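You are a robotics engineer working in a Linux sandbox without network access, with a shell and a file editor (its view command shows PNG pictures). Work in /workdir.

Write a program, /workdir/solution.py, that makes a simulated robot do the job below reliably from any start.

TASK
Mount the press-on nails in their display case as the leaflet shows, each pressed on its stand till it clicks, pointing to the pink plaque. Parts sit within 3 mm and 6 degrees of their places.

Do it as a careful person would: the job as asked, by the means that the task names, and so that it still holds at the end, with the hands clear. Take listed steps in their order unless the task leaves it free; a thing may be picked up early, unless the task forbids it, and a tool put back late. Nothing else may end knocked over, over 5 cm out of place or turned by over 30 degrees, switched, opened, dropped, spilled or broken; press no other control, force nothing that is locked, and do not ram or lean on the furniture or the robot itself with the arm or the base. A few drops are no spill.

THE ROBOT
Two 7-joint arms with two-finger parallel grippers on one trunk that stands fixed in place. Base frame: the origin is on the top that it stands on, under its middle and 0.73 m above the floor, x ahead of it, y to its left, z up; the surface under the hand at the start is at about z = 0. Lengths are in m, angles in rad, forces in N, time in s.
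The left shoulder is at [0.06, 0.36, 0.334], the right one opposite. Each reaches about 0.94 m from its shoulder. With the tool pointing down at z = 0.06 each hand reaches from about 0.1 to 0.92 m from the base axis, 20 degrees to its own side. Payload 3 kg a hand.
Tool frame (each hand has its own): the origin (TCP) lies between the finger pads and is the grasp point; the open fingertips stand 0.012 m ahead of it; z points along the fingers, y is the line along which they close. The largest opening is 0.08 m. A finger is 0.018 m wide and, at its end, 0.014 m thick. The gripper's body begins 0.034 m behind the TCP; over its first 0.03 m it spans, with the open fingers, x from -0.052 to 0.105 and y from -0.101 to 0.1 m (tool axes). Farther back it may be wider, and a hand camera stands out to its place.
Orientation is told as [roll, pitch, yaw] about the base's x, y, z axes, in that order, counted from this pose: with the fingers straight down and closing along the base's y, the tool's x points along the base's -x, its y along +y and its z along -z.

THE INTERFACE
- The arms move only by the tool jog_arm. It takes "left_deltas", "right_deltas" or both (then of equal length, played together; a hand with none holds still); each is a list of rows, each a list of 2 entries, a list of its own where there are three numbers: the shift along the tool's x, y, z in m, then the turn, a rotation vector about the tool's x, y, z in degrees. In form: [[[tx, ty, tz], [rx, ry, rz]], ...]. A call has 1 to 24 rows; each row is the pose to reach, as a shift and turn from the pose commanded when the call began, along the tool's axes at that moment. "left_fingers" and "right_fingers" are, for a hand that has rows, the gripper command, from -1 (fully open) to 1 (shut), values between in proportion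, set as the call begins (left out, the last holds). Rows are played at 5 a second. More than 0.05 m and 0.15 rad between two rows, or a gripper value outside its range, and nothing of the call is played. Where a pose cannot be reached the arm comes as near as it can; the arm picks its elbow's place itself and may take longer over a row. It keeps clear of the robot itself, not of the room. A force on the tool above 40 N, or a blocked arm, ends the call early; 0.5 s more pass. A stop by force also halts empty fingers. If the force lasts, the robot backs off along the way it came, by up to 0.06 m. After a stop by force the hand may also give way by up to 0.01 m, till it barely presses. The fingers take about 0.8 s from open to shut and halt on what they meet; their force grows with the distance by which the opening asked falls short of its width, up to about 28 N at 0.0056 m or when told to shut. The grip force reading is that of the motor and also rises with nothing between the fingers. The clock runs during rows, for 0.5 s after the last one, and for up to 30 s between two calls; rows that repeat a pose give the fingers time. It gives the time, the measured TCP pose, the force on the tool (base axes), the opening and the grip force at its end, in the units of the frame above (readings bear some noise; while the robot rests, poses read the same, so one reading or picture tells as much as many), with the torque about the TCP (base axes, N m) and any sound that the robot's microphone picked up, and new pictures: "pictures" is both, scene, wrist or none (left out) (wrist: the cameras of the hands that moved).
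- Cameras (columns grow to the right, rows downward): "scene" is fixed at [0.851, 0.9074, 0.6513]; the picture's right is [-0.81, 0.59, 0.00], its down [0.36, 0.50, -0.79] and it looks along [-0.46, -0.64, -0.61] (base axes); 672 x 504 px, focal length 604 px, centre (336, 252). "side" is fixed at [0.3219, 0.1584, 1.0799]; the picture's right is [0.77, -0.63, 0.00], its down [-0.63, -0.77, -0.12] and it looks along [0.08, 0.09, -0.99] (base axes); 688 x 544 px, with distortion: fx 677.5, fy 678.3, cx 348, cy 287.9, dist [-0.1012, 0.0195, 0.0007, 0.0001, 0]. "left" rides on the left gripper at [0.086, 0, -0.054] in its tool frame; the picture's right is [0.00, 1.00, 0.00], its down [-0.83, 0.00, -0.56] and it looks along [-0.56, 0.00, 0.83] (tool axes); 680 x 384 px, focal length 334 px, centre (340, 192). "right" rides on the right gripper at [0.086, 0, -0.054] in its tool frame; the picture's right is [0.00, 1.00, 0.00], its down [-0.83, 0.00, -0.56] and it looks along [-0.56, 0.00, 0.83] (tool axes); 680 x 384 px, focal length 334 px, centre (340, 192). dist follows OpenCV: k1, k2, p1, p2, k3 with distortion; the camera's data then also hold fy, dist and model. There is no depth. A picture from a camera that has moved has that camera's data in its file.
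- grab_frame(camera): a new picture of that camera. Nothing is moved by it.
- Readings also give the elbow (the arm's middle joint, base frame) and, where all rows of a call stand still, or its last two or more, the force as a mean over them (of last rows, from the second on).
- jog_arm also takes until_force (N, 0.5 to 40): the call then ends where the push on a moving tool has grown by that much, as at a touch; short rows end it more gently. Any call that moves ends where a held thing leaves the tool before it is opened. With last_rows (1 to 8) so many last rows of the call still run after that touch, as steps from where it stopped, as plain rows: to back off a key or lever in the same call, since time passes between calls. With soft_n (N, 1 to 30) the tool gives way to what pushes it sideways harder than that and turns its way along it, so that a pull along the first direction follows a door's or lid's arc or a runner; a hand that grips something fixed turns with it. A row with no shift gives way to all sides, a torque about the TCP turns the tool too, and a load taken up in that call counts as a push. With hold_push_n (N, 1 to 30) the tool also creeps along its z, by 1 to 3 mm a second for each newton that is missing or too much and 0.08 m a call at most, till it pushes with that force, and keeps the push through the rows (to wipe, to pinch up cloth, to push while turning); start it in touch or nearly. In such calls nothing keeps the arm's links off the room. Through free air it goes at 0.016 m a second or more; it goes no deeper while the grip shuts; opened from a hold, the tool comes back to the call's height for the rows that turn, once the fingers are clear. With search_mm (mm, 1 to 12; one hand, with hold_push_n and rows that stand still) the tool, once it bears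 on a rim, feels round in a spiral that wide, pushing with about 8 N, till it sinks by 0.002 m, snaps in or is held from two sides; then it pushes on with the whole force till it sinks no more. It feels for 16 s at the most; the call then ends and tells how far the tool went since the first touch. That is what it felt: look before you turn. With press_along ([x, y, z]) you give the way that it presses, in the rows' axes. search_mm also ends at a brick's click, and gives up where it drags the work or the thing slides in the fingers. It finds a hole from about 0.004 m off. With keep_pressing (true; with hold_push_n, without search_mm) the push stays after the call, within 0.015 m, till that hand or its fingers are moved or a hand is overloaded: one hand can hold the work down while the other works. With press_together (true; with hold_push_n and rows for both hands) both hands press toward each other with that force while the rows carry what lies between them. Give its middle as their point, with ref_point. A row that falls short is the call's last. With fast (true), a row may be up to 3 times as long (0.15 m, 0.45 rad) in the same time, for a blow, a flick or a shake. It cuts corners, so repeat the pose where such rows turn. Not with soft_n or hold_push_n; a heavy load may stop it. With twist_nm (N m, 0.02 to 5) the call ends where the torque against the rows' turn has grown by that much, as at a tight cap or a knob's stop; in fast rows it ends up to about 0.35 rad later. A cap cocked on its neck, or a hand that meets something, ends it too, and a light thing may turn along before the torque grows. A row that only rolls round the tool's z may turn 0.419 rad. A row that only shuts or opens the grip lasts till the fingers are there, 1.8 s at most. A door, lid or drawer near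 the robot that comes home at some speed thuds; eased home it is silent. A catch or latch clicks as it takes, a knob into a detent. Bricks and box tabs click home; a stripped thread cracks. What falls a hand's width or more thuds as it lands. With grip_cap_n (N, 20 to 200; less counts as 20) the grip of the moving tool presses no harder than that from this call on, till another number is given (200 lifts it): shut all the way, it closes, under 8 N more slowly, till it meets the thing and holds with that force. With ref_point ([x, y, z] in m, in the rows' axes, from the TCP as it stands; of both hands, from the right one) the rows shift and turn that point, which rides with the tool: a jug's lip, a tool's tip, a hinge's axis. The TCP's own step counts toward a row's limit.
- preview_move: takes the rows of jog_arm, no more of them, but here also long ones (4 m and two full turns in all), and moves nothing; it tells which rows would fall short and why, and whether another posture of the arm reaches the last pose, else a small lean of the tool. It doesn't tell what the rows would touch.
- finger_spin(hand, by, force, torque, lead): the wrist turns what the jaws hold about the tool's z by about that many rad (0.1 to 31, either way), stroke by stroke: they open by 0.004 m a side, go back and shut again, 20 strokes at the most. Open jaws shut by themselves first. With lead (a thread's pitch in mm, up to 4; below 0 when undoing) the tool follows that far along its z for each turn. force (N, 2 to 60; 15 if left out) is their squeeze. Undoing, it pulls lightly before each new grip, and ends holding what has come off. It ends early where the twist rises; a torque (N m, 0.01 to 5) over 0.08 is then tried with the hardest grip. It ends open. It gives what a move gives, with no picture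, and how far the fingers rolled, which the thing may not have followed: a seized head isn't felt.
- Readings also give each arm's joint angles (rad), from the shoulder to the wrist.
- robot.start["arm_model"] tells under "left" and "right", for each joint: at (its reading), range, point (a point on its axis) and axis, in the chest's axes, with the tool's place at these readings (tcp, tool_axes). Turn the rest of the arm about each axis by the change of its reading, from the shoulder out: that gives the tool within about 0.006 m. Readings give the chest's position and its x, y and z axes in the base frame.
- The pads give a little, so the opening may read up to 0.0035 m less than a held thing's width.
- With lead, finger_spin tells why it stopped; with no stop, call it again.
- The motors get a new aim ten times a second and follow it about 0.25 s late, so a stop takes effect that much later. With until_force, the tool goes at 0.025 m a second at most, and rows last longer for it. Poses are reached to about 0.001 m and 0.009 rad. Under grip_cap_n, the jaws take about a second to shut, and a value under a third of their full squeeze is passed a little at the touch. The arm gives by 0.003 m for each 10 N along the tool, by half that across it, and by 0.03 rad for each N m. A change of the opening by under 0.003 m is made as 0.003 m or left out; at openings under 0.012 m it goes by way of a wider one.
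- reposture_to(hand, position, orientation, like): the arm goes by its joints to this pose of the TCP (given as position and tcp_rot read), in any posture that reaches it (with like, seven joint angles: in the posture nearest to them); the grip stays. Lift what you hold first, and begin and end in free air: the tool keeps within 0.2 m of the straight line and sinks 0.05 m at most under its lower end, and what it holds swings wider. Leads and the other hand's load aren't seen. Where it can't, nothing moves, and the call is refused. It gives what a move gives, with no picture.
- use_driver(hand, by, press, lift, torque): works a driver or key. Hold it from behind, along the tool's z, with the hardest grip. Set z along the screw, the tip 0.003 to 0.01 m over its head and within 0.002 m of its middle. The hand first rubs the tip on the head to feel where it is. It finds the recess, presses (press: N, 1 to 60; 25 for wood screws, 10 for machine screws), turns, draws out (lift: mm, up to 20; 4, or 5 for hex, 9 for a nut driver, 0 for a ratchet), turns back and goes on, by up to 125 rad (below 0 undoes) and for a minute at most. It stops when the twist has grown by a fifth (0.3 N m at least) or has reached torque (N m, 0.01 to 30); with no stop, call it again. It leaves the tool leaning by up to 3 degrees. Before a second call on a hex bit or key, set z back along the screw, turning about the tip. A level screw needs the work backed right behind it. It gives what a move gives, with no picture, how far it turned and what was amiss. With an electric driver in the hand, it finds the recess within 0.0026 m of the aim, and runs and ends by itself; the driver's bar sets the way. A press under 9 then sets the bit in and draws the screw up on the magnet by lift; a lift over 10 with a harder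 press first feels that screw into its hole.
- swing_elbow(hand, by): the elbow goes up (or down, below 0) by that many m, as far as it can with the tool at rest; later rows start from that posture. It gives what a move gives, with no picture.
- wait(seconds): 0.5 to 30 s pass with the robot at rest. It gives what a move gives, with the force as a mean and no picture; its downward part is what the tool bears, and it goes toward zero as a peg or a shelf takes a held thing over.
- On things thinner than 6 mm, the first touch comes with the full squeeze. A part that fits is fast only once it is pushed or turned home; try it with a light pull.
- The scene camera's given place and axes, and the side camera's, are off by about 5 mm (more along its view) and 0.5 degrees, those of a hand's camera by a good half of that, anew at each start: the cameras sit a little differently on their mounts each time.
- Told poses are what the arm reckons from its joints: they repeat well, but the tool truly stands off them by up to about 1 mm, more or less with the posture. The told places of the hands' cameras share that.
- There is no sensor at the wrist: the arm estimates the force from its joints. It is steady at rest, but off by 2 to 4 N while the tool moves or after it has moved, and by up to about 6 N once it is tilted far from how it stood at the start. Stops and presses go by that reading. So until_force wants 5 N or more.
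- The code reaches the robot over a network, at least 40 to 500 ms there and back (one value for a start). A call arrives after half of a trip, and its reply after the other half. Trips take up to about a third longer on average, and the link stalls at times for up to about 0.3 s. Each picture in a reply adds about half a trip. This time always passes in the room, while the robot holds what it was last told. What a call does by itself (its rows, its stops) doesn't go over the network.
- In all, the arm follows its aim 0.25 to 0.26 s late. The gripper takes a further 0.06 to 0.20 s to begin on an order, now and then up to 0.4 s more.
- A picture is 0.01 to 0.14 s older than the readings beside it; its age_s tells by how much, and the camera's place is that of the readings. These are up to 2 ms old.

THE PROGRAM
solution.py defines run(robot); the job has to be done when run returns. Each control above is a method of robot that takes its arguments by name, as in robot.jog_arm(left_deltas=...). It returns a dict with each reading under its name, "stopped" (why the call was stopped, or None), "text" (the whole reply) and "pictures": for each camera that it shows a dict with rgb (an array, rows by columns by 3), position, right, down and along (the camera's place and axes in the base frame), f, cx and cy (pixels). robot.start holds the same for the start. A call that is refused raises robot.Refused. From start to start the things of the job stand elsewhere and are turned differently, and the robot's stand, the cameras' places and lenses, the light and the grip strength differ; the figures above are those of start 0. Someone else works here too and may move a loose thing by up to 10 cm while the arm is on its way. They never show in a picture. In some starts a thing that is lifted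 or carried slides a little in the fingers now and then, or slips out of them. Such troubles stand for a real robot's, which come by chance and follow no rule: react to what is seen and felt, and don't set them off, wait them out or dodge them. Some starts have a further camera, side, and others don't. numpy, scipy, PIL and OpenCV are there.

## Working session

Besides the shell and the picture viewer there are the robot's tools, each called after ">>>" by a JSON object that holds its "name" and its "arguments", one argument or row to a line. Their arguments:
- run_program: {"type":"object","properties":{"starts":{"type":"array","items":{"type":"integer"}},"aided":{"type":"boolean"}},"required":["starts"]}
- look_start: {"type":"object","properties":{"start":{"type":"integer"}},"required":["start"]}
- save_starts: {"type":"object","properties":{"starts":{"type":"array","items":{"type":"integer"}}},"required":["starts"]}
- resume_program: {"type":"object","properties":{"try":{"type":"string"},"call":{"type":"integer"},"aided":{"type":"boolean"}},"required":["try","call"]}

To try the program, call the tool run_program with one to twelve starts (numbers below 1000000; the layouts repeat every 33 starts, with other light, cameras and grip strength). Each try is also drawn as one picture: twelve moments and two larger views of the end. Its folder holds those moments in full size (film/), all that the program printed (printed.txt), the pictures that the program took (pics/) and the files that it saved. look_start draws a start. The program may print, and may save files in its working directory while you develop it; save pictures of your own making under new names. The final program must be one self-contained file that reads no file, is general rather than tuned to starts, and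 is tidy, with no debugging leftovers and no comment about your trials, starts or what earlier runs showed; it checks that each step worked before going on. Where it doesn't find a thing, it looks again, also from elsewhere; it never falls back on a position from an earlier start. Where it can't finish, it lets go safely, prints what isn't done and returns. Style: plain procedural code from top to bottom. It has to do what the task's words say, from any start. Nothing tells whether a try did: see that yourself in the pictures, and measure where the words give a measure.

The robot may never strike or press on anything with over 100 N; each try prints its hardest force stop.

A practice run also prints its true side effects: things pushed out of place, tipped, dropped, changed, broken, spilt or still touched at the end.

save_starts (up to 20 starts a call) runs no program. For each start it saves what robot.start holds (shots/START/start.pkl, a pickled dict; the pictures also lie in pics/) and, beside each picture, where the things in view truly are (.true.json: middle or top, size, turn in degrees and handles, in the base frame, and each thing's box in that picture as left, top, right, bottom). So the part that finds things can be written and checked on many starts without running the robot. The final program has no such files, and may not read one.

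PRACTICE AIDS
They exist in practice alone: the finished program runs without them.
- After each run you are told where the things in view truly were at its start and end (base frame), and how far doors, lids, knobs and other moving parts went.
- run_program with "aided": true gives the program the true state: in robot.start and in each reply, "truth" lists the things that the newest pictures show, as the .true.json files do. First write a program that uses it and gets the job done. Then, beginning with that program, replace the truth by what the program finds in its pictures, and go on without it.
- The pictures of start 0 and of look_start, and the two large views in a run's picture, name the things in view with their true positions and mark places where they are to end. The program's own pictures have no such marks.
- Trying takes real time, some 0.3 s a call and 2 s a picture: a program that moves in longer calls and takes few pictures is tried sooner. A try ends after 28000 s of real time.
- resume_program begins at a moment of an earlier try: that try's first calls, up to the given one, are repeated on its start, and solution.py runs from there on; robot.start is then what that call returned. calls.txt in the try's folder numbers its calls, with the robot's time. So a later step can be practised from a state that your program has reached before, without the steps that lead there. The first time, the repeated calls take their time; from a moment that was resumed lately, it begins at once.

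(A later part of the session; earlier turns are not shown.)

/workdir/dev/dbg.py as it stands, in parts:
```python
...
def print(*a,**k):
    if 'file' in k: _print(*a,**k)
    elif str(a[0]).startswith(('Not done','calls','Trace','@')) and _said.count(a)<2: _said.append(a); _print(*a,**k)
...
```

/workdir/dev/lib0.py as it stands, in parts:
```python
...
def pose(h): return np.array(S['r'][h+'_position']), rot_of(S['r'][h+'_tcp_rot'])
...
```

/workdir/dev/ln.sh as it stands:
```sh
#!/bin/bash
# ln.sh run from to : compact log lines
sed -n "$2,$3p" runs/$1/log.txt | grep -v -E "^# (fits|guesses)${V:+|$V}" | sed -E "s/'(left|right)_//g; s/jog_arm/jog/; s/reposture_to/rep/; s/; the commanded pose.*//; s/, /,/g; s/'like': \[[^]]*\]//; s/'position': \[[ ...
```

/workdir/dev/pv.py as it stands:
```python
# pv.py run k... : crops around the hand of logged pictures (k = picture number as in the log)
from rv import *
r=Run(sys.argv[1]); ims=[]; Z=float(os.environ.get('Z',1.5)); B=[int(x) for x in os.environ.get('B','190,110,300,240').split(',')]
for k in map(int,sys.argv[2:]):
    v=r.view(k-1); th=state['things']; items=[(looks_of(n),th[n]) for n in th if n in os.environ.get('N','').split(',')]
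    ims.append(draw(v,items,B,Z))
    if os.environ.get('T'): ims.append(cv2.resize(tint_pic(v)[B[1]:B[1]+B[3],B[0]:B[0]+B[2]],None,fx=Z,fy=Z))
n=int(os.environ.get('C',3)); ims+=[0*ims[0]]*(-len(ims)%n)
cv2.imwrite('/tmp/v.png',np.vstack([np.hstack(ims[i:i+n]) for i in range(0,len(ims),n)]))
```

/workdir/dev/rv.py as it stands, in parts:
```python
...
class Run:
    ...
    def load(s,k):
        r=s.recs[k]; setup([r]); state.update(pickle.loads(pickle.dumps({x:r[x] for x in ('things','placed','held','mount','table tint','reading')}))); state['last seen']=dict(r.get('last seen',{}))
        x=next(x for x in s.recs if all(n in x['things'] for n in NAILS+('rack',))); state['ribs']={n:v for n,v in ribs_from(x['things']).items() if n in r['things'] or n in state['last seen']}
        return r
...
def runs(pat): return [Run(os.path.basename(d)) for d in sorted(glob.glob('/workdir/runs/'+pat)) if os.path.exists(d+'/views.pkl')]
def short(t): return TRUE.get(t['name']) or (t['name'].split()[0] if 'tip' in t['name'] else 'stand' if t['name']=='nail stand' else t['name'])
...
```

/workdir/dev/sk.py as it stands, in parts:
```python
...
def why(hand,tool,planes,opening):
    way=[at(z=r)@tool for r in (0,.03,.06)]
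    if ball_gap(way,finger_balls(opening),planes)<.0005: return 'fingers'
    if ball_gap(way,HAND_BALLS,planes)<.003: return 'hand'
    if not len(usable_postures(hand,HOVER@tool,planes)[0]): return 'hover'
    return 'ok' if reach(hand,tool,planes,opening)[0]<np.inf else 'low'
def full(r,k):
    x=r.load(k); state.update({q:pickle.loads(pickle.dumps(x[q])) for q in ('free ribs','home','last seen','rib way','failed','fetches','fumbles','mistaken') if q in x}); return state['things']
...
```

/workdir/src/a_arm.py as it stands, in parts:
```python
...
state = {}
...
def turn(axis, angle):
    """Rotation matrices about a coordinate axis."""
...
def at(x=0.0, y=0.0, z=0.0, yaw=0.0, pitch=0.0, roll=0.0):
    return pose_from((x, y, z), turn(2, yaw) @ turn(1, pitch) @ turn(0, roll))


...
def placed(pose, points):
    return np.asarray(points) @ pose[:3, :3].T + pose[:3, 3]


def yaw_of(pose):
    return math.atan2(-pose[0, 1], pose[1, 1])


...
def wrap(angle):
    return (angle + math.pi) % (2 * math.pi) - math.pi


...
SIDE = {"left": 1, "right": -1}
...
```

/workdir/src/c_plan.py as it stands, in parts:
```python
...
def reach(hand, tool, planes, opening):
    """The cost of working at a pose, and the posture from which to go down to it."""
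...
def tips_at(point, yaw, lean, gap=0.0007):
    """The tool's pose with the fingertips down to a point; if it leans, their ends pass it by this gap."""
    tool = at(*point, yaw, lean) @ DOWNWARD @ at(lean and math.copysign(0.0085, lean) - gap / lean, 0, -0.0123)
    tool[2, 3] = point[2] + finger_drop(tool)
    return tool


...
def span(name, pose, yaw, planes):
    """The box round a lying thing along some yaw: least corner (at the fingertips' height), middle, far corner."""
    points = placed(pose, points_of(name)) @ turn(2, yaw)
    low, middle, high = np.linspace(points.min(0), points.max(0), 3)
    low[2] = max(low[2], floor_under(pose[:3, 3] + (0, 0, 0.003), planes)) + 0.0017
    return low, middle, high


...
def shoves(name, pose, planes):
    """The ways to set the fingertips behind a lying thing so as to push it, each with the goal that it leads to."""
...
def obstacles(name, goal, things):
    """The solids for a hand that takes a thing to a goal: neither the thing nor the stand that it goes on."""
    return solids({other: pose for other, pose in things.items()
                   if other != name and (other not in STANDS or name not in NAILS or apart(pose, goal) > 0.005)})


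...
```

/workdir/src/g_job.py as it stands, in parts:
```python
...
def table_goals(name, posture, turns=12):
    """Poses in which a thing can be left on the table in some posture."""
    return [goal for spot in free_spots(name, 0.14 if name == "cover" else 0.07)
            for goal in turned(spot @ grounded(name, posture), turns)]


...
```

```bash
cd /workdir && W=170 dev/ln.sh 054_start530 400 462 | head -64
```

```text
# confirm base 0.76 moved [-0.5 0.1 -0.1 -0.0 0.0 0.2] | err 0.3 -0.7 6.3 yaw -0 tilt 0 T 0
# placed stand 0 0.67 [0.0 0.6 0.0 -0.0 0.0 0.0] | err 0.6 0.4 0.8 yaw 0 tilt 0 T 0
# plan stand 4 left cost 3.5 lean -0.25
219 rep l {} [0.2884,-0.2057,0.1802] [0.386,-0.187,-2.344] F [-1.0,-0.3,-0.3] w 0.0192
220 rep l {} [0.0142,-0.2106,0.159] [0.01,-0.401,-1.99] F [1.5,1.4,-0.8] w 0.0192
221 rep l {} [0.0236,-0.2017,0.1147] [0.001,-0.253,-1.831] F [0.6,0.5,0.1] w 0.0192
222 jog l {(2,[[0.0,0.0,0.0]),fingers': 0.15} [0.0236,-0.2018,0.1144] [0.001,-0.253,-1.831] F [0.1,0.8,0.3] w 0.034
223 picture 54 left
# confirm stand 4 0.54 moved [-0.3 1.2 -0.0 -0.0 -0.0 0.0] | err -0.5 -0.4 1.0 yaw 0 tilt 0 T 0
224 jog l {(5,[[0.0139,0.0012,0.0532]),uf: 12} [0.025,-0.2007,0.0598] [0.001,-0.253,-1.831] F [-0.5,1.4,0.4] w 0.034
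225 picture 55 left
# confirm stand 4 0.54 moved [0.1 -0.0 -0.0 -0.0 0.0 0.0] | err -0.5 -0.5 1.0 yaw 0 tilt 0 T 0
226 jog l {(9,[[0.0086,-0.0,0.0339]),uf: 12} [0.0246,-0.2015,0.025] [0.001,-0.253,-1.831] F [0.4,1.2,0.7] w 0.034
# before grip [0.1 0.2 0.1 0.1 0.2 0.1]
227 jog l {(2,[[0.0,0.0,0.0]),fingers': 1.0} [0.0247,-0.2015,0.0251] [0.001,-0.253,-1.831] F [0.3,1.0,0.8] w 0.011
# after grip [0.1 0.1 0.2 0.1 0.2 0.1] 0.011 asked 0 holds
228 jog l {(4,[[-0.003,-0.0,-0.0116])} [0.0251,-0.2016,0.0365] [0.003,-0.253,-1.831] F [-1.0,0.9,-0.7] w 0.011
229 jog l {(5,[[-0.0193,-0.0,-0.0756])} [0.0246,-0.2014,0.1149] [0.001,-0.253,-1.831] F [0.7,2.7,-0.5] w 0.011
230 jog l {(2,[[-0.0013,-0.0,-0.005])} [0.0249,-0.2012,0.12] [0.003,-0.253,-1.831] F [-0.1,2.9,-0.9] w 0.011
# carry cost 0.5
231 rep l {} [0.0497,-0.1916,0.1032] [0.035,-0.264,-1.81] F [-1.5,1.6,0.0] w 0.0 ['heard: thud','stopped (left hand): the held thing left the tool
# TROUBLE stand in hole 5 the stand 4 slipped out of the fingers
232 jog l {(2,[[-0.0044,0.0006,-0.0162])} [0.0497,-0.1922,0.12] [0.033,-0.264,-1.812] F [-0.4,1.3,-1.0] w 0.0
233 rep l {} [0.2491,-0.0426,0.1686] [0.401,0.166,-1.66] F [0.2,0.8,1.9] w 0.0
234 rep l {} [0.324,0.3205,0.3308] [-0.003,0.002,-0.748] F [0.2,0.0,-0.4] w 0.0
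235 rep r {} [0.4737,-0.4498,0.2059] [0.161,0.049,-0.05] F [-0.2,-0.3,1.1] w 0.08
236 rep r {} [0.0426,-0.1313,0.2072] [-0.002,0.587,0.52] F [-0.3,-0.4,1.0] w 0.08
237 picture 56 right
# found stand 4 | err 1.3 -0.9 -1.6 yaw 0 tilt 103 T 103
238 rep r {} [0.3188,-0.2678,0.1968] [0.0,0.592,-0.522] F [-0.5,-0.1,1.3] w 0.08
239 picture 57 right
240 rep r {} [0.2505,-0.1737,0.1974] [0.0,0.592,0.002] F [-0.3,-0.5,1.0] w 0.08
241 picture 58 right
# confirm base 0.87 moved [0.4 -0.4 -0.0 -0.0 -0.0 0.0] | err 0.1 -0.2 6.3 yaw -0 tilt 0 T 0
# placed stand 1 0.76 [0.0 0.4 0.0 0.0 -0.0 0.0] | err -0.6 0.6 0.9 yaw 0 tilt 0 T 0
# placed stand 3 0.83 [0.0 0.2 -0.0 0.0 -0.1 -0.0] | err -0.3 0.7 0.9 yaw 0 tilt 0 T 0
# placed stand 2 0.81 [0.2 0.2 0.0 -0.0 -0.0 -0.0] | err 0.0 -0.2 0.9 yaw 0 tilt 0 T 0
# placed stand 0 0.82 [-0.1 0.3 0.0 -0.0 -0.0 0.0] | err 0.4 0.9 0.8 yaw 0 tilt 0 T 0
# make way stand 4 inf None
# make way stand 4 inf None
# make way stand 4 inf None
# TROUBLE stand in hole 5 the stand 4 is out of reach
242 rep r {} [0.0997,-0.2502,0.4343] [-0.265,0.552,1.785] F [-1.7,0.9,0.8] w 0.08
243 rep r {} [-0.0278,-0.1588,0.2071] [0.002,0.593,2.618] F [-1.1,-0.1,0.8] w 0.08
244 picture 59 right
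# found stand 4 | err 2.2 -1.8 -1.8 yaw 0 tilt 103 T 103
245 rep r {} [-0.1355,-0.1646,0.3343] [-0.045,0.005,2.384] F [0.7,0.7,-0.4] w 0.08
246 rep r {} [0.0502,-0.0962,0.2794] [-0.087,0.002,1.752] F [-1.0,0.3,1.4] w 0.08
247 rep r {} [0.3043,-0.212,0.1973] [0.0,0.59,1.049] F [-1.7,-0.1,1.8] w 0.08
248 picture 60 right
249 rep r {} [0.2306,-0.1391,0.1969] [-0.005,0.59,1.049] F [0.2,0.5,1.2] w 0.08
250 picture 61 right
# confirm base 0.86 moved [-0.5 0.3 1.1 0.0 -0.0 0.0] | err 0.4 -0.7 7.4 yaw -0 tilt 0 T 0
```

```bash
cd /workdir && cat src/c_plan.py
```

```text
# ---------------------------------------------------------------- choosing postures

HOVER = at(z=0.09)
HAND_BALLS = ARM_BALLS[ARM_BALLS[:, 0] == 6, 1:]


def finger_balls(opening):
    return np.array([[0, side * (opening / 2 + out), z, radius] for side in (1, -1)
                     for out, z, radius in ((0.007, 0.004, 0.008), (0.007, -0.005, 0.008), (0.013, -0.018, 0.012))])


def ball_gap(tools, balls, planes):
    """How far some balls that ride with the tool stay from these solids, over all the poses."""
    return min((distance_to(planes, placed(tool, balls[:, :3])) - balls[:, 3]).min() for tool in tools)


def room_gap(hand, joints, planes):
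    """For each posture, how far the arm stays from the room."""
    centres = arm_balls(hand, joints)[:, 3:]
    return (np.minimum(distance_to(planes, centres), centres[..., 2]) - ARM_BALLS[3:, 4]).min(1)


def rest_posture(hand):
    """Folded out of the other arm's way."""
    if hand == state["near"]:
        return np.array([-1.3, -0.1, 0, 2.3, 0, 0.95, -0.8])
    return np.array([0.15, -0.95, 0, 2.85, 0, 1.25, -0.6])


def awkwardness(hand, joints, planes, least_slack):
    """For each posture, how awkward it is; endless if it can't be used."""
    slack = np.minimum(joints - LOW, HIGH - joints).min(1)
    own, room = own_gap(hand, joints, rest_posture(OTHER[hand])), room_gap(hand, joints, planes)
    cost = (4 * np.maximum(0.25 - slack, 0) + 40 * np.maximum(0.035 - own, 0) + 600 * np.maximum(0.01 - own, 0)
            + 60 * np.maximum(0.015 - room, 0) + 0.5 * np.maximum(np.abs(joints[:, 4]) - 0.8, 0)
            + 0.3 * np.abs(joints[:, 2]) + 3 * np.maximum(0.8 - joints[:, 3], 0)
            + 4 * (np.abs(joints[:, 4]) > 2) * (joints[:, 3] > 2.75))
    return np.where((slack > least_slack) & (own > -0.004) & (room > 0.003) & (joints[:, 3] > 0.62), cost, np.inf)


def usable_postures(hand, tool, planes):
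    """The postures in which the arm can be sent to a tool pose, and what each costs."""
    joints = postures(hand, tool)
    joints = joints[(np.abs(joints[:, 2]) < 1.5) & (np.minimum(joints - LOW, HIGH - joints).min(1) > 0.14)]
    cost = awkwardness(hand, joints, planes, 0.14) if len(joints) else np.zeros(0)
    cost += 12 * sum(other == hand and apart(pose, tool) < 0.02 and np.trace(pose[:3, :3].T @ tool[:3, :3]) > 2.985
                     for other, pose in state["failed"])
    return joints[cost < np.inf], cost[cost < np.inf]


def reach(hand, tool, planes, opening):
    """The cost of working at a pose, and the posture from which to go down to it."""
    way = [at(z=rise) @ tool for rise in (0, 0.03, 0.06)]
    fingers = ball_gap(way, finger_balls(opening), planes)
    if fingers < 0.0005 or ball_gap(way, HAND_BALLS, planes) < 0.003:
        return np.inf, None
    high, high_cost = usable_postures(hand, HOVER @ tool, planes)
    if not len(high):
        return np.inf, None
    low = lowered(hand, high, HOVER[2, 3])
    cost = awkwardness(hand, low, planes, 0.05) + 0.5 * high_cost + 4 * np.maximum(np.abs(low - high).max(1) - 0.3, 0)
    cost += 60 * max(0.008 - fingers, 0) + 1000 * max(0.003 - fingers, 0)
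    return cost.min(), high[cost.argmin()] if cost.min() < np.inf else None


def finger_drop(tool):
    """How far the fingertips reach below the tool's origin."""
    return -(box(0.017, 0, 0, 0.0123) @ tool[2, :3]).min()


def tips_at(point, yaw, lean, gap=0.0007):
    """The tool's pose with the fingertips down to a point; if it leans, their ends pass it by this gap."""
    tool = at(*point, yaw, lean) @ DOWNWARD @ at(lean and math.copysign(0.0085, lean) - gap / lean, 0, -0.0123)
    tool[2, 3] = point[2] + finger_drop(tool)
    return tool


def width_across(name):
    """The width of a thing where it is gripped."""
    if name in NAILS:
        return 2 * points_of(name)[:, 0].max()
    return {"stand": 0.012, "cover": 0.054, "base": 0.0695, "rack": 0.004}[name.split()[0]]


def by_ends(name, hold):
    """Whether a hold has a nail's two ends between the fingers."""
    return name in NAILS and abs(hold[1, 1]) > 0.95


def holds(name, pose, planes):
    """The ways to hold a resting thing: what each costs, the tool's pose in the thing's axes, the opening before."""
    if name in NAILS and not is_perched(pose):
        return lying_nail_holds(name, pose, planes)
    lengthwise, spare, leans = pose[:3, 0], 0.022, (0, 0.25, -0.2)
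    if name in NAILS:
        grips, lengthwise, spare = [(0, at(0, 0.002, -0.003))], pose[:3, 1], 0.008
        leans = (0, 0.15, -0.15, 0.3, -0.3, 0.45, -0.42, 0.6)
    elif name in STANDS and is_upright(pose):
        grips = [(0, at(z=0.021)), (2, at(z=0.027)), (4, at(z=0.031))]
        leans = (0, 0.25, -0.25, 0.5, -0.45, 0.75, -0.7, 0.9, 1, 1.1)
    elif name in STANDS:
        grips, lengthwise, spare = [(0, at(z=0.0225))], pose[:3, 2], 0.012
        leans = (-0.42, -0.3, -0.15, 0, 0.3, 0.6)
    elif name == "cover":
        grips = [(30 * abs(x), at(x, 0, 0.052)) for x in (0, -0.03, 0.03, -0.06, 0.06, -0.09, 0.09)]
        leans += (0.5, -0.45, 0.75, 1)
    elif name == "base":
        grips = [(10 * abs(x), at(x, 0, 0.009)) for x in (0, -0.05, 0.05, -0.09, 0.09)]
        leans += (0.5, -0.45)
    else:
        grips, lengthwise, spare = [(0, rib @ at(z=-0.007)) for rib in free_ribs()], pose[:3, 1], 0.013
    found, opening = [], min(width_across(name) + spare, 0.08)
    itself = bounds(placed(pose, points_of(name)), yaw_of(pose))[None]
    for extra, grip in grips:
        point = (pose @ grip)[:3, 3]
        for yaw in math.atan2(lengthwise[1], lengthwise[0]) + np.array([0, math.pi]):
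            floor = max(floor_under(placed(at(*point, yaw), (0, side * opening / 2, 0)), planes) for side in (1, -1))
            for lean in leans if floor < point[2] + 0.002 else ():
                tool = at(*point, yaw, lean) @ DOWNWARD @ at(z=-0.004)
                tool[2, 3] = max(tool[2, 3], floor + finger_drop(tool) + 0.001)
                if name != "cover" or ball_gap([tool], HAND_BALLS, itself) > 0.003:
                    found.append((extra + 3 * abs(lean), inverse(pose) @ tool, opening))
    return found


def lying_nail_holds(name, pose, planes):
    """A nail on its back is taken by its sides; face up, these lie on the ground, so its ends are better."""
    tips = floor_under(pose[:3, 3], planes) + 0.0013
    sides, ends = (*placed(pose, (0, 0.002, 0))[:2], tips), (*pose[:2, 3], tips)
    ways = [(4 * is_upright(pose), sides, yaw, width_across(name) + 0.008) for yaw in (math.pi / 2, -math.pi / 2)]
    ways += [(0, ends, yaw, END_OPENING) for yaw in (0, math.pi) if is_upright(pose)]
    leans = (0, 0.15, -0.15, 0.3, -0.3, 0.45) if is_upright(pose) else (0, 0.15, -0.15)
    return [(extra + 6 * abs(lean), inverse(pose) @ tips_at(point, yaw_of(pose) + yaw, lean), opening)
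            for extra, point, yaw, opening in ways for lean in leans]


def span(name, pose, yaw, planes):
    """The box round a lying thing along some yaw: least corner (at the fingertips' height), middle, far corner."""
    points = placed(pose, points_of(name)) @ turn(2, yaw)
    low, middle, high = np.linspace(points.min(0), points.max(0), 3)
    low[2] = max(low[2], floor_under(pose[:3, 3] + (0, 0, 0.003), planes)) + 0.0017
    return low, middle, high


def rough_holds(name, pose, planes):
    """The ways to get a small thing out of a tight spot, gripped from any side; a lying stand also by its foot."""
    best_yaw, found = math.pi / 2 * (name in NAILS and not is_upright(pose)), []
    for yaw in np.arange(0, 6.2, math.pi / 6):
        axes = turn(2, yaw_of(pose) + yaw)
        low, middle, high = span(name, pose, yaw_of(pose) + yaw, planes)
        cost = 2 * abs(math.sin(2 * yaw)) + 4 * abs(math.sin(yaw - best_yaw))
        grips = [(1, middle[0] + shift, 0) for shift in (0.005, -0.005)]
        foot = [placed(pose, (0, 0, 0.003)) @ axes[:, 0]] if name in STANDS and abs(math.sin(yaw)) < 0.6 else []
        for along in [middle[0]] + foot:
            grips += [(3 * abs(lean) + 50 * abs(along - middle[0]), along, lean) for lean in (0, 0.3, -0.3, 0.6)]
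        for extra, along, lean in grips:
            tool = tips_at(axes @ (along, middle[1], low[2]), yaw_of(pose) + yaw, lean)
            found.append((cost + extra, inverse(pose) @ tool, high[1] - low[1] + 0.007))
    return found


def touches(name, pose, planes):
    """The ways to set the shut fingertips, or one of the open ones, on a nail's crest, right over its stand."""
    return [(max(40 * lean, -80 * lean) + abs(math.cos(yaw)) + 30 * abs(aside),
             tips_at((0, 0.0018, 0.0039), yaw, lean, 0.0002) @ at(y=aside), max(2 * abs(aside) - 0.011, 0))
            for yaw in np.arange(0, 6.2, math.pi / 6) for lean in (0, 0.1, -0.1, 0.25, -0.25, 0.45)
            for aside in (0, 0.025, -0.025, 0.045, -0.045)]


def rubs(name, pose, planes):
    """The ways to set the shut fingertips on a lying nail so as to drag it."""
    return [(3 * abs(lean) + 500 * short,
             inverse(pose) @ tips_at(placed(at(*pose[:3, 3], yaw), (short, 0, 0.0035)), yaw, lean), 0)
            for yaw in np.arange(0, 6.2, math.pi / 8) for lean in (0, 0.3, -0.3, 0.45, -0.45, 0.6, 0.8, 1)
            for short in ((0, 0.003) if lean > 0.5 else (0,))]


def shoves(name, pose, planes):
    """The ways to set the fingertips behind a lying thing so as to push it, each with the goal that it leads to."""
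    found = []
    for way in yaw_of(pose) + np.arange(0, 6.2, math.pi / 12):
        axes, (low, middle, high) = turn(2, way), span(name, pose, way, planes)
        path = [at(*length * axes[:, 0]) for length in np.linspace(0, 0.075, 9)]
        lack = crowding(name, (path[-1] @ pose)[None, :3, 3] * (1, 1, 0), 0.09)[0]
        for (quarter, opening), lean, aside in itertools.product(
                ((0, 0.008), (2, 0.008), (0, 0), (1, 0), (2, 0), (3, 0)), (0, 0.3, 0.6, 0.9), (0, 0.004, -0.004)):
            behind = 0.013 + 0.004 * (quarter % 2) + (high[2] - low[2]) * math.tan(lean) * (quarter == 0)
            point = axes @ (low[0] - behind, middle[1] + aside, 0)
            tool = at(*point, way + quarter * math.pi / 2, lean) @ DOWNWARD @ at(z=-0.01)
            tool[2, 3] = low[2] + finger_drop(tool)
            if ball_gap([step @ tool for step in path], finger_balls(opening), planes) > 0.001:
                cost = 60 * lack + 3 * lean + 200 * (abs(aside) + 0.008 - opening)
                found.append((cost, inverse(pose) @ tool, opening, path[-1] @ pose))
    return found


def alike(name, pose):
    """The poses in which a thing is just as it is in this one."""
    return turned(pose, 24 if name in STANDS and is_upright(pose) else 2 if name == "cover" else 1)


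def cheapest(hand, poses, hold, planes, opening):
    """Of some poses of a held thing, the handiest: its cost, the posture above it and the pose."""
    return min(((*reach(hand, pose @ hold, planes, opening), pose) for pose in poses), key=lambda option: option[0])


def obstacles(name, goal, things):
    """The solids for a hand that takes a thing to a goal: neither the thing nor the stand that it goes on."""
    return solids({other: pose for other, pose in things.items()
                   if other != name and (other not in STANDS or name not in NAILS or apart(pose, goal) > 0.005)})


def plan_transfer(name, goals, things, limit=np.inf, manner=holds):
    """The handiest way to take a thing to one of some goals, if there is one that costs less than the limit."""
    planes = obstacles(name, goals[0], things)
    later = obstacles(name, goals[0], without(things, *riders(name)))
    ways = manner(name, things[name], planes)
    if len(alike(name, things[name])) > 1:
        ways = [way for way in ways if way[1][0, 0] < 0]
    options = [(extra + 0.6 * (hand != state["near"]), hand, *way) for hand in SIDE for extra, *way in ways]
    best = {"cost": np.inf, "name": name}
    for extra, hand, hold, opening, *own_goals in sorted(options, key=lambda option: option[0]):
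        if extra + 0.3 > min(best["cost"], limit):
            break
        pick, joints, pose = cheapest(hand, alike(name, things[name]), hold, planes, opening)
        if extra + pick < min(best["cost"], limit):
            put, _, goal = cheapest(hand, own_goals or goals, hold, later, opening - 0.002)
            if extra + pick + put < min(best["cost"], limit):
                best = {"cost": extra + pick + put, "name": name, "hand": hand, "hold": hold, "opening": opening,
                        "joints": joints, "pose": pose, "goal": goal, "manner": manner}
    return best


def plan_meeting(hand, name, hold):
    """Where the two hands can face each other, with a nail's hollow side toward the hand that holds it.

    Gives that hand's posture, the other's posture a little way off, and the other's hold on the nail's ends."""
    planes, other, options = solids(without(state["things"], name)), OTHER[hand], []
    for along, height, slant in itertools.product((0.36, 0.48), (0.17, 0.28), (0, 0.4, 0.8)):
        for spin in np.arange(0.2, 6.2, math.pi / 4):
            nail = (at(*room_point(along, 0.08, height), -SIDE[state["near"]] * slant, roll=SIDE[hand] * math.pi / 2)
                    @ at(yaw=spin))
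            giving, giving_cost = usable_postures(hand, nail @ hold, planes)
            for ends in turned(at(z=0.007) @ DOWNWARD, 2) if len(giving) else ():
                waiting, waiting_cost = usable_postures(other, nail @ ends @ at(z=-0.09), planes)
                taking_cost = usable_postures(other, nail @ ends, planes)[1]
                if len(waiting) and len(taking_cost):
                    options.append((giving_cost.min() + waiting_cost.min() + taking_cost.min() + 5 * height,
                                    giving[giving_cost.argmin()], waiting[waiting_cost.argmin()], ends))
    if not options:
        raise Trouble("the hands can't meet")
    log("meeting cost %.1f" % min(option[0] for option in options))
    return min(options, key=lambda option: option[0])[1:]


def crowding(name, spots, room):
    """What some places lack of this much room for a thing, and of a fair distance from the robot and the edge."""
    feet = np.linalg.norm(spots[:, None, :2] - TRUNK_BALLS[[0, 5, 10], :2], axis=-1).min(1)
    free = distance_to(solids(without(state["things"], name)), spots)
    return (np.maximum(room - free, 0) + np.maximum(0.3 - feet, 0) / 2
            + 3 * np.maximum(TABLE_EDGE + 0.1 - spots @ state["inward"], 0))


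def ways_out(name):
    """The roomiest of the poses to which a lying nail can be dragged."""
    pose, shifts = state["things"][name], rings((0.07, 0))
    paths = pose[:3, 3] + (0, 0, 0.004) + np.linspace(0.2 * shifts, shifts, 12)
    gap = distance_to(solids(without(state["things"], name)), paths).min(0)
    lack = crowding(name, paths[-1] * (1, 1, 0), 0.09) + 10 * np.maximum(0.012 - gap, 0)
    return [at(*shift) @ pose for shift in shifts[lack < lack.min() + 0.025]]


def free_spots(name, room):
    """Places on the table this far from everything else: near the thing, near the base and between the arms."""
    things, found = state["things"], []
    spots = np.array([room_point(along, inward, 0.005) for along in np.arange(0.05, 0.85, 0.04)
                      for inward in np.arange(TABLE_EDGE + 0.14, 0.32, 0.04)])
    lack = crowding(name, spots, room)
    for middle in (things[name][:3, 3], things.get("base", things[name])[:3, 3], (0.4, 0, 0), (0.4, 0, 0)):
        spot = spots[(10 * lack + np.linalg.norm(spots - middle, axis=1)).argmin()]
        found.append(at(*spot[:2]))
        lack[np.linalg.norm(spots - spot, axis=1) < 0.09] = np.inf
    return found


def riders(name):
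    """The nails that go with a thing when it is slid."""
    things = state["things"]
    return [nail for nail in NAILS if name == "rack" and nail in things and is_on_rib(things[nail])]


def moved_to(name, pose):
    """The things as they would be with one of them elsewhere."""
    things = state["things"]
    return {**things, **{other: pose @ inverse(things[name]) @ things[other] for other in [name] + riders(name)}}


def is_on_rib(pose):
    return abs(pose[2, 3] - ON_RIB) < 0.004


def is_perched(pose):
    """Whether a nail rests on a rib or on a stand."""
    return is_on_rib(pose) or abs(pose[2, 3] - ON_STAND) < 0.005


def has_fallen(name):
    """Whether a stand or a nail has left its first place and lies about."""
    return name in state["last seen"] and (name in STANDS or name in NAILS and not is_perched(state["things"][name]))


def small_shifts(name, distance=0.04):
    """Poses to which the base or the rack can be slid while staying this close to where it was found."""
    home, things = state["home"][name], state["things"]
    others = solids(without(things, name, *riders("rack")))
    rim = points_of(name) * (1, 1, 0) + (0, 0, 0.005)
    poses = [at(distance * math.cos(way), distance * math.sin(way)) @ home @ at(yaw=yaw)
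             for yaw in (0, 0.22, -0.22, 0.42, -0.42) for way in np.arange(0, 6.2, math.pi / 4)]
    poses += [home @ at(yaw=yaw) for yaw in (0.42, -0.42)]

    def gap(pose):
        points = placed(pose, rim)
        feet = np.linalg.norm(points[:, None, :2] - TRUNK_BALLS[:10, :2], axis=-1) - TRUNK_BALLS[:10, 3]
        return min(distance_to(others, points).min(), feet.min())

    needed = min(0.008, gap(things[name]) - 0.001)
    return [pose for pose in poses
            if all(gap(things[name] @ nudge(share * between(things[name], pose))) > needed for share in (0.35, 0.7, 1))]
```

```bash
cd /workdir/dev && B=0,0,680,384 Z=1 C=2 python3 pv.py 054_start530 56 59 && cat ../src/b_things.py | sed -n 95,160p && sed -n 1,60p ../src/a_arm.py | grep -n -A12 "TRUNK_BALLS =" ; grep -n "TRUNK_BALLS" ../src/*.py | head; cat sk.py
```

```text
MAST_FOOT = rings((0.042, 0), (0.042, 0.09))
MAST_PLATE = box(0.184, 0.052, 0.09, 0.104) - (0.018, 0, 0)


def room_point(along, inward, height=0.0):
    """A point given along the wall and toward it."""
    return along * state["along"] + inward * state["inward"] + (0, 0, height)


def bounds(points, yaw=0.0, lean=0.0):
    """Six planes that bound some points and all below them; the one in front may lean back."""
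    normals = np.array([[1, 0, 0], [-1, 0, 0], [0, 1, 0], [0, -1, 0], [0, 0, 1], [0, -math.cos(lean), math.sin(lean)]])
    normals = normals @ turn(2, yaw).T
    return np.c_[normals, (points @ normals.T).max(0)]


def free_ribs():
    """The ribs that the nails have left, in the rack's axes."""
    known = {**state["last seen"], **state["things"]}
    return [rib for nail, rib in state["ribs"].items() if not is_on_rib(known[nail])]


def solids(things):
    """Everything that an arm has to keep clear of."""
    wall = pose_from(room_point(0.3, WALL), np.c_[state["along"], state["inward"], (0, 0, 1)])
    blocks = [box(3, 1, 0, 2, 0.5), box(3, 0.22, 0, 0.13)]
    if "leaflet" not in things:
        blocks += [box(0.8, 0.55, 0, 0.27) + (0.15, 0, 0), box(3, 3, 0, 0.085)]
    shelf = np.array([[*-state["inward"], 0.13 - WALL]] * 3 + [[0, 0, -1, -0.71]] * 3)
    found = [shelf, bounds(MAST_FOOT), bounds(MAST_PLATE)]
    found += [bounds(placed(wall, block), yaw_of(wall)) for block in blocks]
    for name, pose in things.items():
        points, yaw = points_of(name), yaw_of(pose)
        if name in STANDS and is_upright(pose):
            points, yaw = points[np.linalg.norm(points[:, :2], axis=1) < 0.007], yaw_of(things.get("base", pose))
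        if name == "base":
            found.append(bounds(placed(pose, points[points[:, 2] > PLINTH]), yaw))
            points = points[points[:, 2] <= PLINTH]
        if name == "rack":
            found += [bounds(placed(pose @ rib, RIB), yaw) for rib in state["ribs"].values()]
        found.append(bounds(placed(pose, points), yaw, 0.52 if name == "leaflet" else 0.0))
    return np.array(found)


def without(things, *names):
    return {name: pose for name, pose in things.items() if name not in names}


def distance_to(planes, points):
    """How far each point is from the nearest of these solids."""
    sides = planes.swapaxes(0, 1)
    over = sides[..., :3] @ points.reshape(-1, 3).T - sides[..., 3:]
    return over.max(0).min(0).reshape(points.shape[:-1])


def floor_under(point, planes):
    """The height of what lies below a point."""
    heights = np.arange(0, point[2], 0.0005)
    return heights[distance_to(planes, np.outer(heights, (0, 0, 1)) + point * (1, 1, 0)) <= 0].max(initial=0)


def place_of(name):
    """Where a nail or the cover belongs, in the base's axes."""
    return at(z=PLINTH) if name == "cover" else seat(NAILS.index(name)) @ at(0, -0.0018, ON_STAND - PLINTH)
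../src/a_arm.py:108:TRUNK_BALLS = np.array(
../src/a_arm.py:189:    others = np.vstack([TRUNK_BALLS[:, :3], arm_balls(OTHER[hand], other_joints)])
../src/a_arm.py:190:    return np.minimum(gaps(centres[:, 4:], radii[4:], others, np.r_[TRUNK_BALLS[:, 4], radii + 0.023]),
../src/c_plan.py:260:    feet = np.linalg.norm(spots[:, None, :2] - TRUNK_BALLS[[0, 5, 10], :2], axis=-1).min(1)
../src/c_plan.py:325:        feet = np.linalg.norm(points[:, None, :2] - TRUNK_BALLS[:10, :2], axis=-1) - TRUNK_BALLS[:10, 3]
../src/e_see.py:90:    for ball in np.vstack([TRUNK_BALLS[:, :4], others]):
# sk.py run:picture:name ... : why the ways of handling a thing are rejected
from rv import *
def why(hand,tool,planes,opening):
    way=[at(z=r)@tool for r in (0,.03,.06)]
    if ball_gap(way,finger_balls(opening),planes)<.0005: return 'fingers'
    if ball_gap(way,HAND_BALLS,planes)<.003: return 'hand'
    if not len(usable_postures(hand,HOVER@tool,planes)[0]): return 'hover'
    return 'ok' if reach(hand,tool,planes,opening)[0]<np.inf else 'low'
def full(r,k):
    x=r.load(k); state.update({q:pickle.loads(pickle.dumps(x[q])) for q in ('free ribs','home','last seen','rib way','failed','fetches','fumbles','mistaken') if q in x}); return state['things']
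if __name__=='__main__':
  for a in sys.argv[1:]:
    name,k,n=a.split(':'); th=full(Run(name),int(k)-1); goals=table_goals(n,th[n]); planes=obstacles(n,goals[0],th)
    print(a,np.round(th[n][:3,3],3).tolist())
    for m in (holds,rough_holds,shoves)+(rubs,)*(n in NAILS):
        p=plan_transfer(n,ways_out(n) if m is rubs else goals,th,manner=m)
        print('  ',m.__name__,'%.1f'%p['cost'],p.get('hand'),dict(collections.Counter(h[0]+' '+why(h,th[n]@w[1],planes,w[2]) for w in m(n,th[n],planes) for h in SIDE)))
```

View /tmp/v.png

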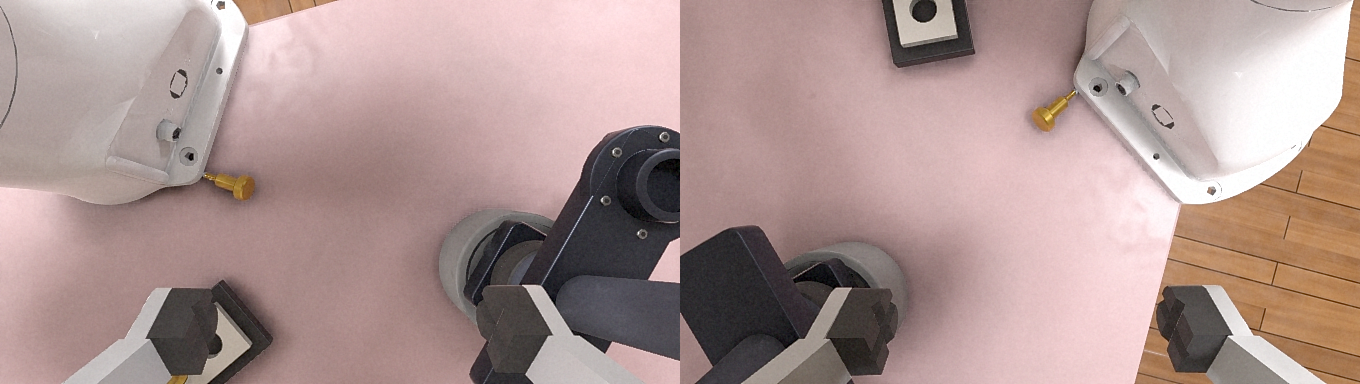

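```bash
cd /workdir/dev && python3 sk.py "054_start530:58:stand 4" && sed -n 84,204p ../src/a_arm.py
```

```text
054_start530:58:stand 4 [0.048, -0.221, 0.011]
   holds inf None {'l hover': 12, 'r hover': 12}
   rough_holds inf None {'l hover': 95, 'r hover': 96, 'l low': 1}
   shoves inf None {'l hover': 1550, 'r hover': 1598, 'l ok': 42, 'l hand': 70, 'r hand': 70, 'l low': 66, 'r low': 54, 'r ok': 6}
# ---------------------------------------------------------------- the robot

SIDE = {"left": 1, "right": -1}
OTHER = {"left": "right", "right": "left"}
LOW = np.array([-2.862, -1.728, -2.862, 0.105, -2.862, -0.576, -3.648])
HIGH = np.array([2.862, 1.728, 2.862, 3.037, 2.862, 3.124, 2.077])
UPPER_ARM = np.array([0.0825, 0, 0.316])
FOREARM = np.array([-0.0825, 0, 0.384])
WRIST = np.array([-0.088, 0, 0.2072])
DOWNWARD = at(pitch=math.pi)
CAMERA = at(0.0864, 0, -0.0538, pitch=-0.597) @ at(yaw=math.pi / 2)

# Balls that fill an arm: link, place in the link's axes, radius.
ARM_BALLS = np.array(
    [[0, 0, 0.073, 0.014, 0.059], [0, 0, -0.06, 0, 0.055], [0, 0.01, 0, -0.08, 0.068], [1, 0, 0, 0.08, 0.065],
     [1, 0, 0, 0.16, 0.058], [2, -0.065, 0, -0.08, 0.058], [2, 0, 0.05, 0, 0.06], [2, 0, -0.05, 0, 0.06],
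     [3, -0.05, 0, 0.06, 0.06], [3, -0.0825, 0, 0.12, 0.058], [3, -0.0825, 0, 0.18, 0.058],
     [4, 0, 0.06, -0.15, 0.04], [4, 0, 0.085, -0.08, 0.036], [4, 0, 0.08, 0.003, 0.047], [4, 0, 0, 0, 0.053],
     [5, -0.045, 0, 0, 0.048], [5, -0.087, 0, -0.031, 0.044], [5, -0.087, 0, 0.02, 0.045],
     [6, 0, 0, -0.125, 0.046], [6, 0, 0.06, -0.125, 0.031], [6, -0.034, 0, -0.051, 0.02],
     [6, -0.034, 0, -0.075, 0.02], [6, 0.086, 0, -0.065, 0.024]]
    + [[6, 0, y, -0.072, 0.031] for y in np.linspace(-0.071, 0.071, 5)]
    + [[6, 0, y, -0.052, 0.018] for y in np.linspace(-0.083, 0.083, 7)])
# Balls that fill the arms' feet and the mast between them: place, radius, and how far off the robot keeps its arms.
TRUNK_BALLS = np.array(
    [[x, 0.36 * side, *rest] for side in (1, -1) for x, *rest in
     ((0.06, 0.03, 0.075, 0.108), (0.06, 0.085, 0.068, 0.108), (0.06, 0.14, 0.06, 0.107), (0.06, 0.2, 0.06, 0.082),
      (-0.02, 0.04, 0.09, 0.11))]
    + [[0.02 - 0.2 * z, 0, z, 0.015, 0.022] for z in np.arange(0.1, 1.1, 0.035)])


def shoulder(hand):
    return np.array([0.06, 0.36 * SIDE[hand], 0.334])


def link_frames(hand, joints):
    """Origin and axes of the seven links; the last is the tool."""
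    axes = [np.eye(3)]
    for i in range(7):
        angle = joints[..., i]
        axes.append(axes[-1] @ (turn(1, angle) if i % 2 else turn(2, -SIDE[hand] * angle)))
    root = shoulder(hand) + 0 * axes[1][..., 0]
    elbow = root + axes[3] @ UPPER_ARM
    wrist = elbow + axes[4] @ FOREARM
    return list(zip([root, root, elbow, elbow, wrist, wrist, wrist + axes[6] @ WRIST], axes[1:]))


def postures(hand, tool):
    """The joint angles that give this tool pose, for many angles of the last joint."""
    sign = -SIDE[hand]
    q7 = np.arange(LOW[6] + 0.03, HIGH[6], 0.05)
    sixth = tool[:3, :3] @ turn(2, -sign * q7)
    span = tool[:3, 3] - sixth @ WRIST - shoulder(hand)
    a, b = np.linalg.norm(UPPER_ARM), np.linalg.norm(FOREARM)
    bend = math.atan2(UPPER_ARM[0], UPPER_ARM[2]) - math.atan2(FOREARM[0], FOREARM[2])
    with np.errstate(invalid="ignore"):
        q4 = bend + np.arccos(((span ** 2).sum(1) - a * a - b * b) / (2 * a * b))
        span4 = turn(1, -q4) @ UPPER_ARM + FOREARM
        span6 = np.einsum("nij,ni->nj", sixth, span)
        twist = np.arcsin(-span6[:, 1] / span4[:, 0])
    found = []
    for q5 in (twist, math.pi - twist):
        q6 = np.arctan2(span4[:, 0] * np.cos(q5), span4[:, 2]) - np.arctan2(span6[:, 0], span6[:, 2])
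        third = sixth @ turn(1, -q6) @ turn(2, -q5) @ turn(1, -q4)
        for s in (1, -1):
            q1 = np.arctan2(s * third[:, 1, 2], s * third[:, 0, 2])
            q2 = s * np.arccos(np.clip(third[:, 2, 2], -1, 1))
            q3 = np.arctan2(s * third[:, 2, 1], -s * third[:, 2, 0])
            found.append(np.stack([sign * q1, q2, sign * q3, q4, sign * q5, q6, q7], 1))
    middle = (LOW + HIGH) / 2
    joints = middle + wrap(np.concatenate(found) - middle)
    return joints[((joints > LOW) & (joints < HIGH)).all(1)]


def lowered(hand, joints, depth):
    """The postures to which a jog straight down leads, as it turns the joints no more than it has to."""
    for _ in range(4):
        frames = link_frames(hand, joints)
        axes = np.stack([own[..., 1] if i % 2 else -SIDE[hand] * own[..., 2] for i, (_, own) in enumerate(frames)], 1)
        levers = frames[6][0][:, None] - np.stack([frames[i][0] for i in (0, 0, 0, 3, 4, 5, 6)], 1)
        motion = np.concatenate([np.cross(axes, levers), axes], -1)
        upward = (motion @ np.linalg.inv(motion.swapaxes(1, 2) @ motion + 1e-6 * np.eye(6)))[..., 2]
        joints = joints - upward * depth / 4
    return joints


def arm_balls(hand, joints):
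    """Where the arm's balls are; the left arm mirrors the right one up to the hand."""
    centres = []
    for link, (origin, axes) in enumerate(link_frames(hand, joints)):
        own = ARM_BALLS[ARM_BALLS[:, 0] == link, 1:4] * (1, 1 if link == 6 else -SIDE[hand], 1)
        centres.append(origin[..., None, :] + own @ axes.swapaxes(-1, -2))
    return np.concatenate(centres, -2)


def gaps(centres, radii, others, other_radii):
    """For each posture, the smallest gap between two sets of balls."""
    squares = ((centres ** 2).sum(-1)[..., None] + (others ** 2).sum(-1)[..., None, :]
               - 2 * centres @ others.swapaxes(-1, -2))
    return (np.sqrt(np.abs(squares)) - radii[:, None] - other_radii).min((-1, -2))


def own_gap(hand, joints, other_joints):
    """For each posture, how much nearer the robot would let the arm come to the rest of it."""
    centres, radii = arm_balls(hand, joints), ARM_BALLS[:, 4]
    others = np.vstack([TRUNK_BALLS[:, :3], arm_balls(OTHER[hand], other_joints)])
    return np.minimum(gaps(centres[:, 4:], radii[4:], others, np.r_[TRUNK_BALLS[:, 4], radii + 0.023]),
                      gaps(centres[:, 13:], radii[13:], centres[:, :5], radii[:5] + 0.024))


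def joints_of(hand):
    return np.array(state["reading"][hand + "_joint angles"])


def tool_of(hand):
    roll, pitch, yaw = state["reading"][hand + "_tcp_rot"]
    return at(*state["reading"][hand + "_position"], yaw, pitch, roll) @ DOWNWARD


def width_of(hand):
    return state["reading"][hand + "_width"]
```

```bash
cd /workdir/dev && cat > /tmp/t1.py <<'EOF'
import sys; sys.path.insert(0,'/workdir/dev')
from sk import *
th=full(Run('054_start530'),57); n='stand 4'; pose=th[n]; goals=table_goals(n,pose); planes=obstacles(n,goals[0],th)
print('axis',pose[:3,2].round(2), 'near',state['near'])
c=collections.Counter()
for w in shoves(n,pose,planes):
    for h in SIDE:
        if why(h,pose@w[1],planes,w[2])=='ok':
            d=(w[3]-pose)[:3,3]; far=0
            for s in (0.2,0.4,0.6,0.8,1):
                if reach(h,at(*d*s)@pose@w[1],planes,w[2])[0]<np.inf: far=s
                else: break
            c[(h,round(math.degrees(math.atan2(d[1],d[0]))),far)]+=1
print(sorted(c.items()))
res=[]
for yaw in np.arange(0,6.2,math.pi/12):
    axes=turn(2,yaw_of(pose)+yaw); low,middle,high=span(n,pose,yaw_of(pose)+yaw,planes)
    for zz in (0.003,0.012,0.022):
      p=placed(pose,(0,0,zz)); 
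      for lean in (0,.3,-.3,.45,-.45,.6,-.6,.75,.9,1.05,1.2):
        tool=tips_at((p[0],p[1],low[2]),yaw_of(pose)+yaw,lean)
        for h in SIDE:
            k=reach(h,tool,planes,0.035)[0]
            if k<np.inf: res.append((round(k,1),h,round(math.degrees(yaw)),zz,lean))
print(len(res),sorted(res)[:30])
EOF
python3 /tmp/t1.py | sed 's/np.float64//g'
```

```text
axis [ 0.2  -0.95 -0.23] near right
[(('left', -138, 0), 2), (('left', -123, 0), 6), (('left', -108, 0), 8), (('left', -93, 0), 6), (('left', -78, 0), 6), (('left', -63, 0), 6), (('left', -48, 0), 4), (('left', -48, 0.2), 1), (('left', -33, 0), 2), (('left', -33, 0.2), 1), (('right', -123, 0), 6)]
10 [((3.9), 'left', 315, 0.003, -0.6), ((7.5), 'left', 330, 0.003, -0.45), ((8.3), 'left', 315, 0.003, -0.45), ((9.5), 'left', 0, 0.003, -0.45), ((9.9), 'left', 135, 0.003, 0.75), ((10.0), 'left', 345, 0.003, -0.45), ((10.4), 'left', 315, 0.012, -0.6), ((11.7), 'left', 120, 0.003, 0.75), ((11.9), 'left', 330, 0.012, -0.6), ((12.6), 'left', 15, 0.003, -0.45)]
```

```bash
cd /workdir/dev && cat > /tmp/t2.py <<'EOF'
import sys,glob,pickle,os,numpy as np,math
seen={}
for d in sorted(glob.glob('/workdir/runs/0[3-5]*')):
    if not os.path.exists(d+'/views.pkl'): continue
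    try: V=pickle.load(open(d+'/views.pkl','rb'))
    except Exception as e: continue
    for v in V:
        T=v['truth'] or []; b=[t for t in T if 'base' in t['name']]
        for t in T:
            if 'tip' in t['name'] and not (v['held'] and v['held']['name'] in t['name']) and b:
                a=math.radians(b[0]['yaw']); q=np.array(t['centre'])-b[0]['centre']; x,y=q[0]*math.cos(a)+q[1]*math.sin(a),-q[0]*math.sin(a)+q[1]*math.cos(a)
                if abs(x)<.115 and abs(y)<.037 and t['centre'][2]<.05 or 35<t['tilt']<145 and t['centre'][2]<.05:
                    seen.setdefault((os.path.basename(d),t['name'].split()[0],round(t['tilt']/20)),(round(x*1000),round(y*1000),round(t['centre'][2]*1000),t['tilt']))
print(len(seen))
print(' | '.join('%s %s %s'%(k[0].replace('_start',':'),k[1],v) for k,v in seen.items()))
EOF
python3 /tmp/t2.py | cut -c1-4000
```

```text
21
034:4 red (26, 339, 9, 94) | 039:20 white (-189, -158, 30, 40) | 039:22 red (-251, -141, 20, 52) | 039:22 white (-145, -118, 30, 45) | 040:1016 green (-155, -86, 30, 43) | 040:1016 green (-158, -84, 28, 74) | 040:1018 white (-24, -8, 24, 180) | 040:993 blue (-44, -21, 24, 1) | 040:993 white (-17, 5, 24, 180) | 040:993 purple (20, 0, 24, 1) | 044:350 blue (-38, -20, 24, 2) | 044:350 blue (-26, -21, 20, 33) | 046:403 green (47, 47, 10, 112) | 047:430 purple (23, 28, 20, 32) | 047:441 green (88, 507, 30, 52) | 048:467 white (-213, 25, 27, 80) | 048:467 green (-238, 49, 30, 55) | 048:467 purple (-316, -3, 29, 61) | 048:467 green (-236, 53, 28, 73) | 048:467 purple (-313, -5, 27, 82) | 054:524 purple (34, 7, 34, 68)
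```

```bash
cd /workdir/dev && cat > st3.py <<'EOF'
# base error (base axes) at the last look before lowering, by viewing direction
from rv import *
rows=[]
for pat in sys.argv[1:]:
  for r in runs(pat):
    L=r.log; pic=None; last=None
    for i,l in enumerate(L):
        m=re.match(r'\d+ picture (\d+)',l)
        if m: pic=int(m[1])-1
        m=re.match(r'# confirm base agreement (\S+) .*err (\S+) (\S+) (\S+) ',l)
        if m: last=[float(x) for x in m.groups()]
        if l.startswith('# lowered (0, 0)'):
            x=r.recs[pic]; b=[t for t in x['truth'] if short(t)=='base']
            if not b: continue
            a=math.radians(b[0]['yaw']); e=turn(2,a).T@np.array(last[1:])
            rel=math.degrees(wrap(x['reading'][x['hand']+'_tcp_rot'][2]-a))
            rows.append((r.d[-12:],pic+1,x['held']['name'],x['hand'],rel,*e,last[0]))
pickle.dump(rows,open('/tmp/st3.pkl','wb'))
for kind in ('stand','red','blue','white','purple','green'):
    for lo,hi in ((-135,-45),(45,135)):
        A=np.array([x[5:] for x in rows if x[2].startswith(kind) and lo<x[4]<hi])
        if len(A): print(kind,lo+45,len(A),'mean',A.mean(0).round(2),'sd',A.std(0).round(2),'max y',A[:,1].min().round(1),A[:,1].max().round(1))
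for x in rows:
    if x[0]=='054_start524' : print(x[1:4],np.round(x[4:],1))
EOF
python3 st3.py '049_*' '050_*' '051_*' '052_*' '054_*' 2>&1 | tail -24
```

```text
stand -90 34 mean [0.02 0.1  6.42 0.65] sd [0.53 0.45 0.37 0.08] max y -1.0 0.9
stand 90 44 mean [-0.1  -0.05  6.27  0.62] sd [0.59 0.55 0.37 0.1 ] max y -1.6 1.0
red -90 33 mean [-0.22  0.08  5.98  0.64] sd [0.48 0.61 0.39 0.07] max y -1.1 1.5
red 90 21 mean [-0.22 -0.1   5.98  0.62] sd [0.64 0.49 0.32 0.09] max y -1.1 1.0
blue -90 26 mean [-0.39  0.17  6.21  0.67] sd [0.55 0.65 0.43 0.06] max y -0.8 2.2
blue 90 22 mean [-0.08 -0.17  6.16  0.65] sd [0.56 0.3  0.4  0.07] max y -0.8 0.4
white -90 18 mean [-0.16  0.45  6.43  0.65] sd [0.47 0.42 0.3  0.06] max y -0.4 1.1
white 90 31 mean [-0.27 -0.22  6.33  0.62] sd [0.58 0.49 0.5  0.05] max y -1.1 0.8
purple -90 30 mean [-0.09  0.44  6.73  0.64] sd [0.5  0.54 0.32 0.04] max y -0.5 2.0
purple 90 18 mean [-0.34 -0.2   6.5   0.6 ] sd [0.64 0.62 0.47 0.06] max y -1.6 0.9
green -90 28 mean [-0.18  0.29  6.79  0.6 ] sd [0.56 0.56 0.43 0.03] max y -0.8 1.1
green 90 19 mean [ 0.03 -0.2   6.72  0.59] sd [0.41 0.64 0.43 0.06] max y -1.3 1.2
(17, 'stand 2', 'right') [-119.8   -0.2    0.9    7.1    0.6]
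(22, 'stand 0', 'left') [15.1 -1.   0.4  6.8  0.7]
(27, 'stand 1', 'left') [-29.8  -0.4   0.7   6.2   0.7]
(32, 'stand 3', 'left') [15.4  0.2  0.5  6.1  0.7]
(37, 'stand 4', 'left') [0.  0.3 1.  6.  0.6]
(42, 'red', 'right') [-89.9  -0.6   1.1   6.6   0.6]
(49, 'blue', 'right') [-89.8  -0.6   2.2   6.8   0.6]
(56, 'white', 'right') [90.5 -0.5  0.4  6.9  0.7]
(65, 'purple', 'right') [-90.9  -0.3   2.    7.1   0.7]
```

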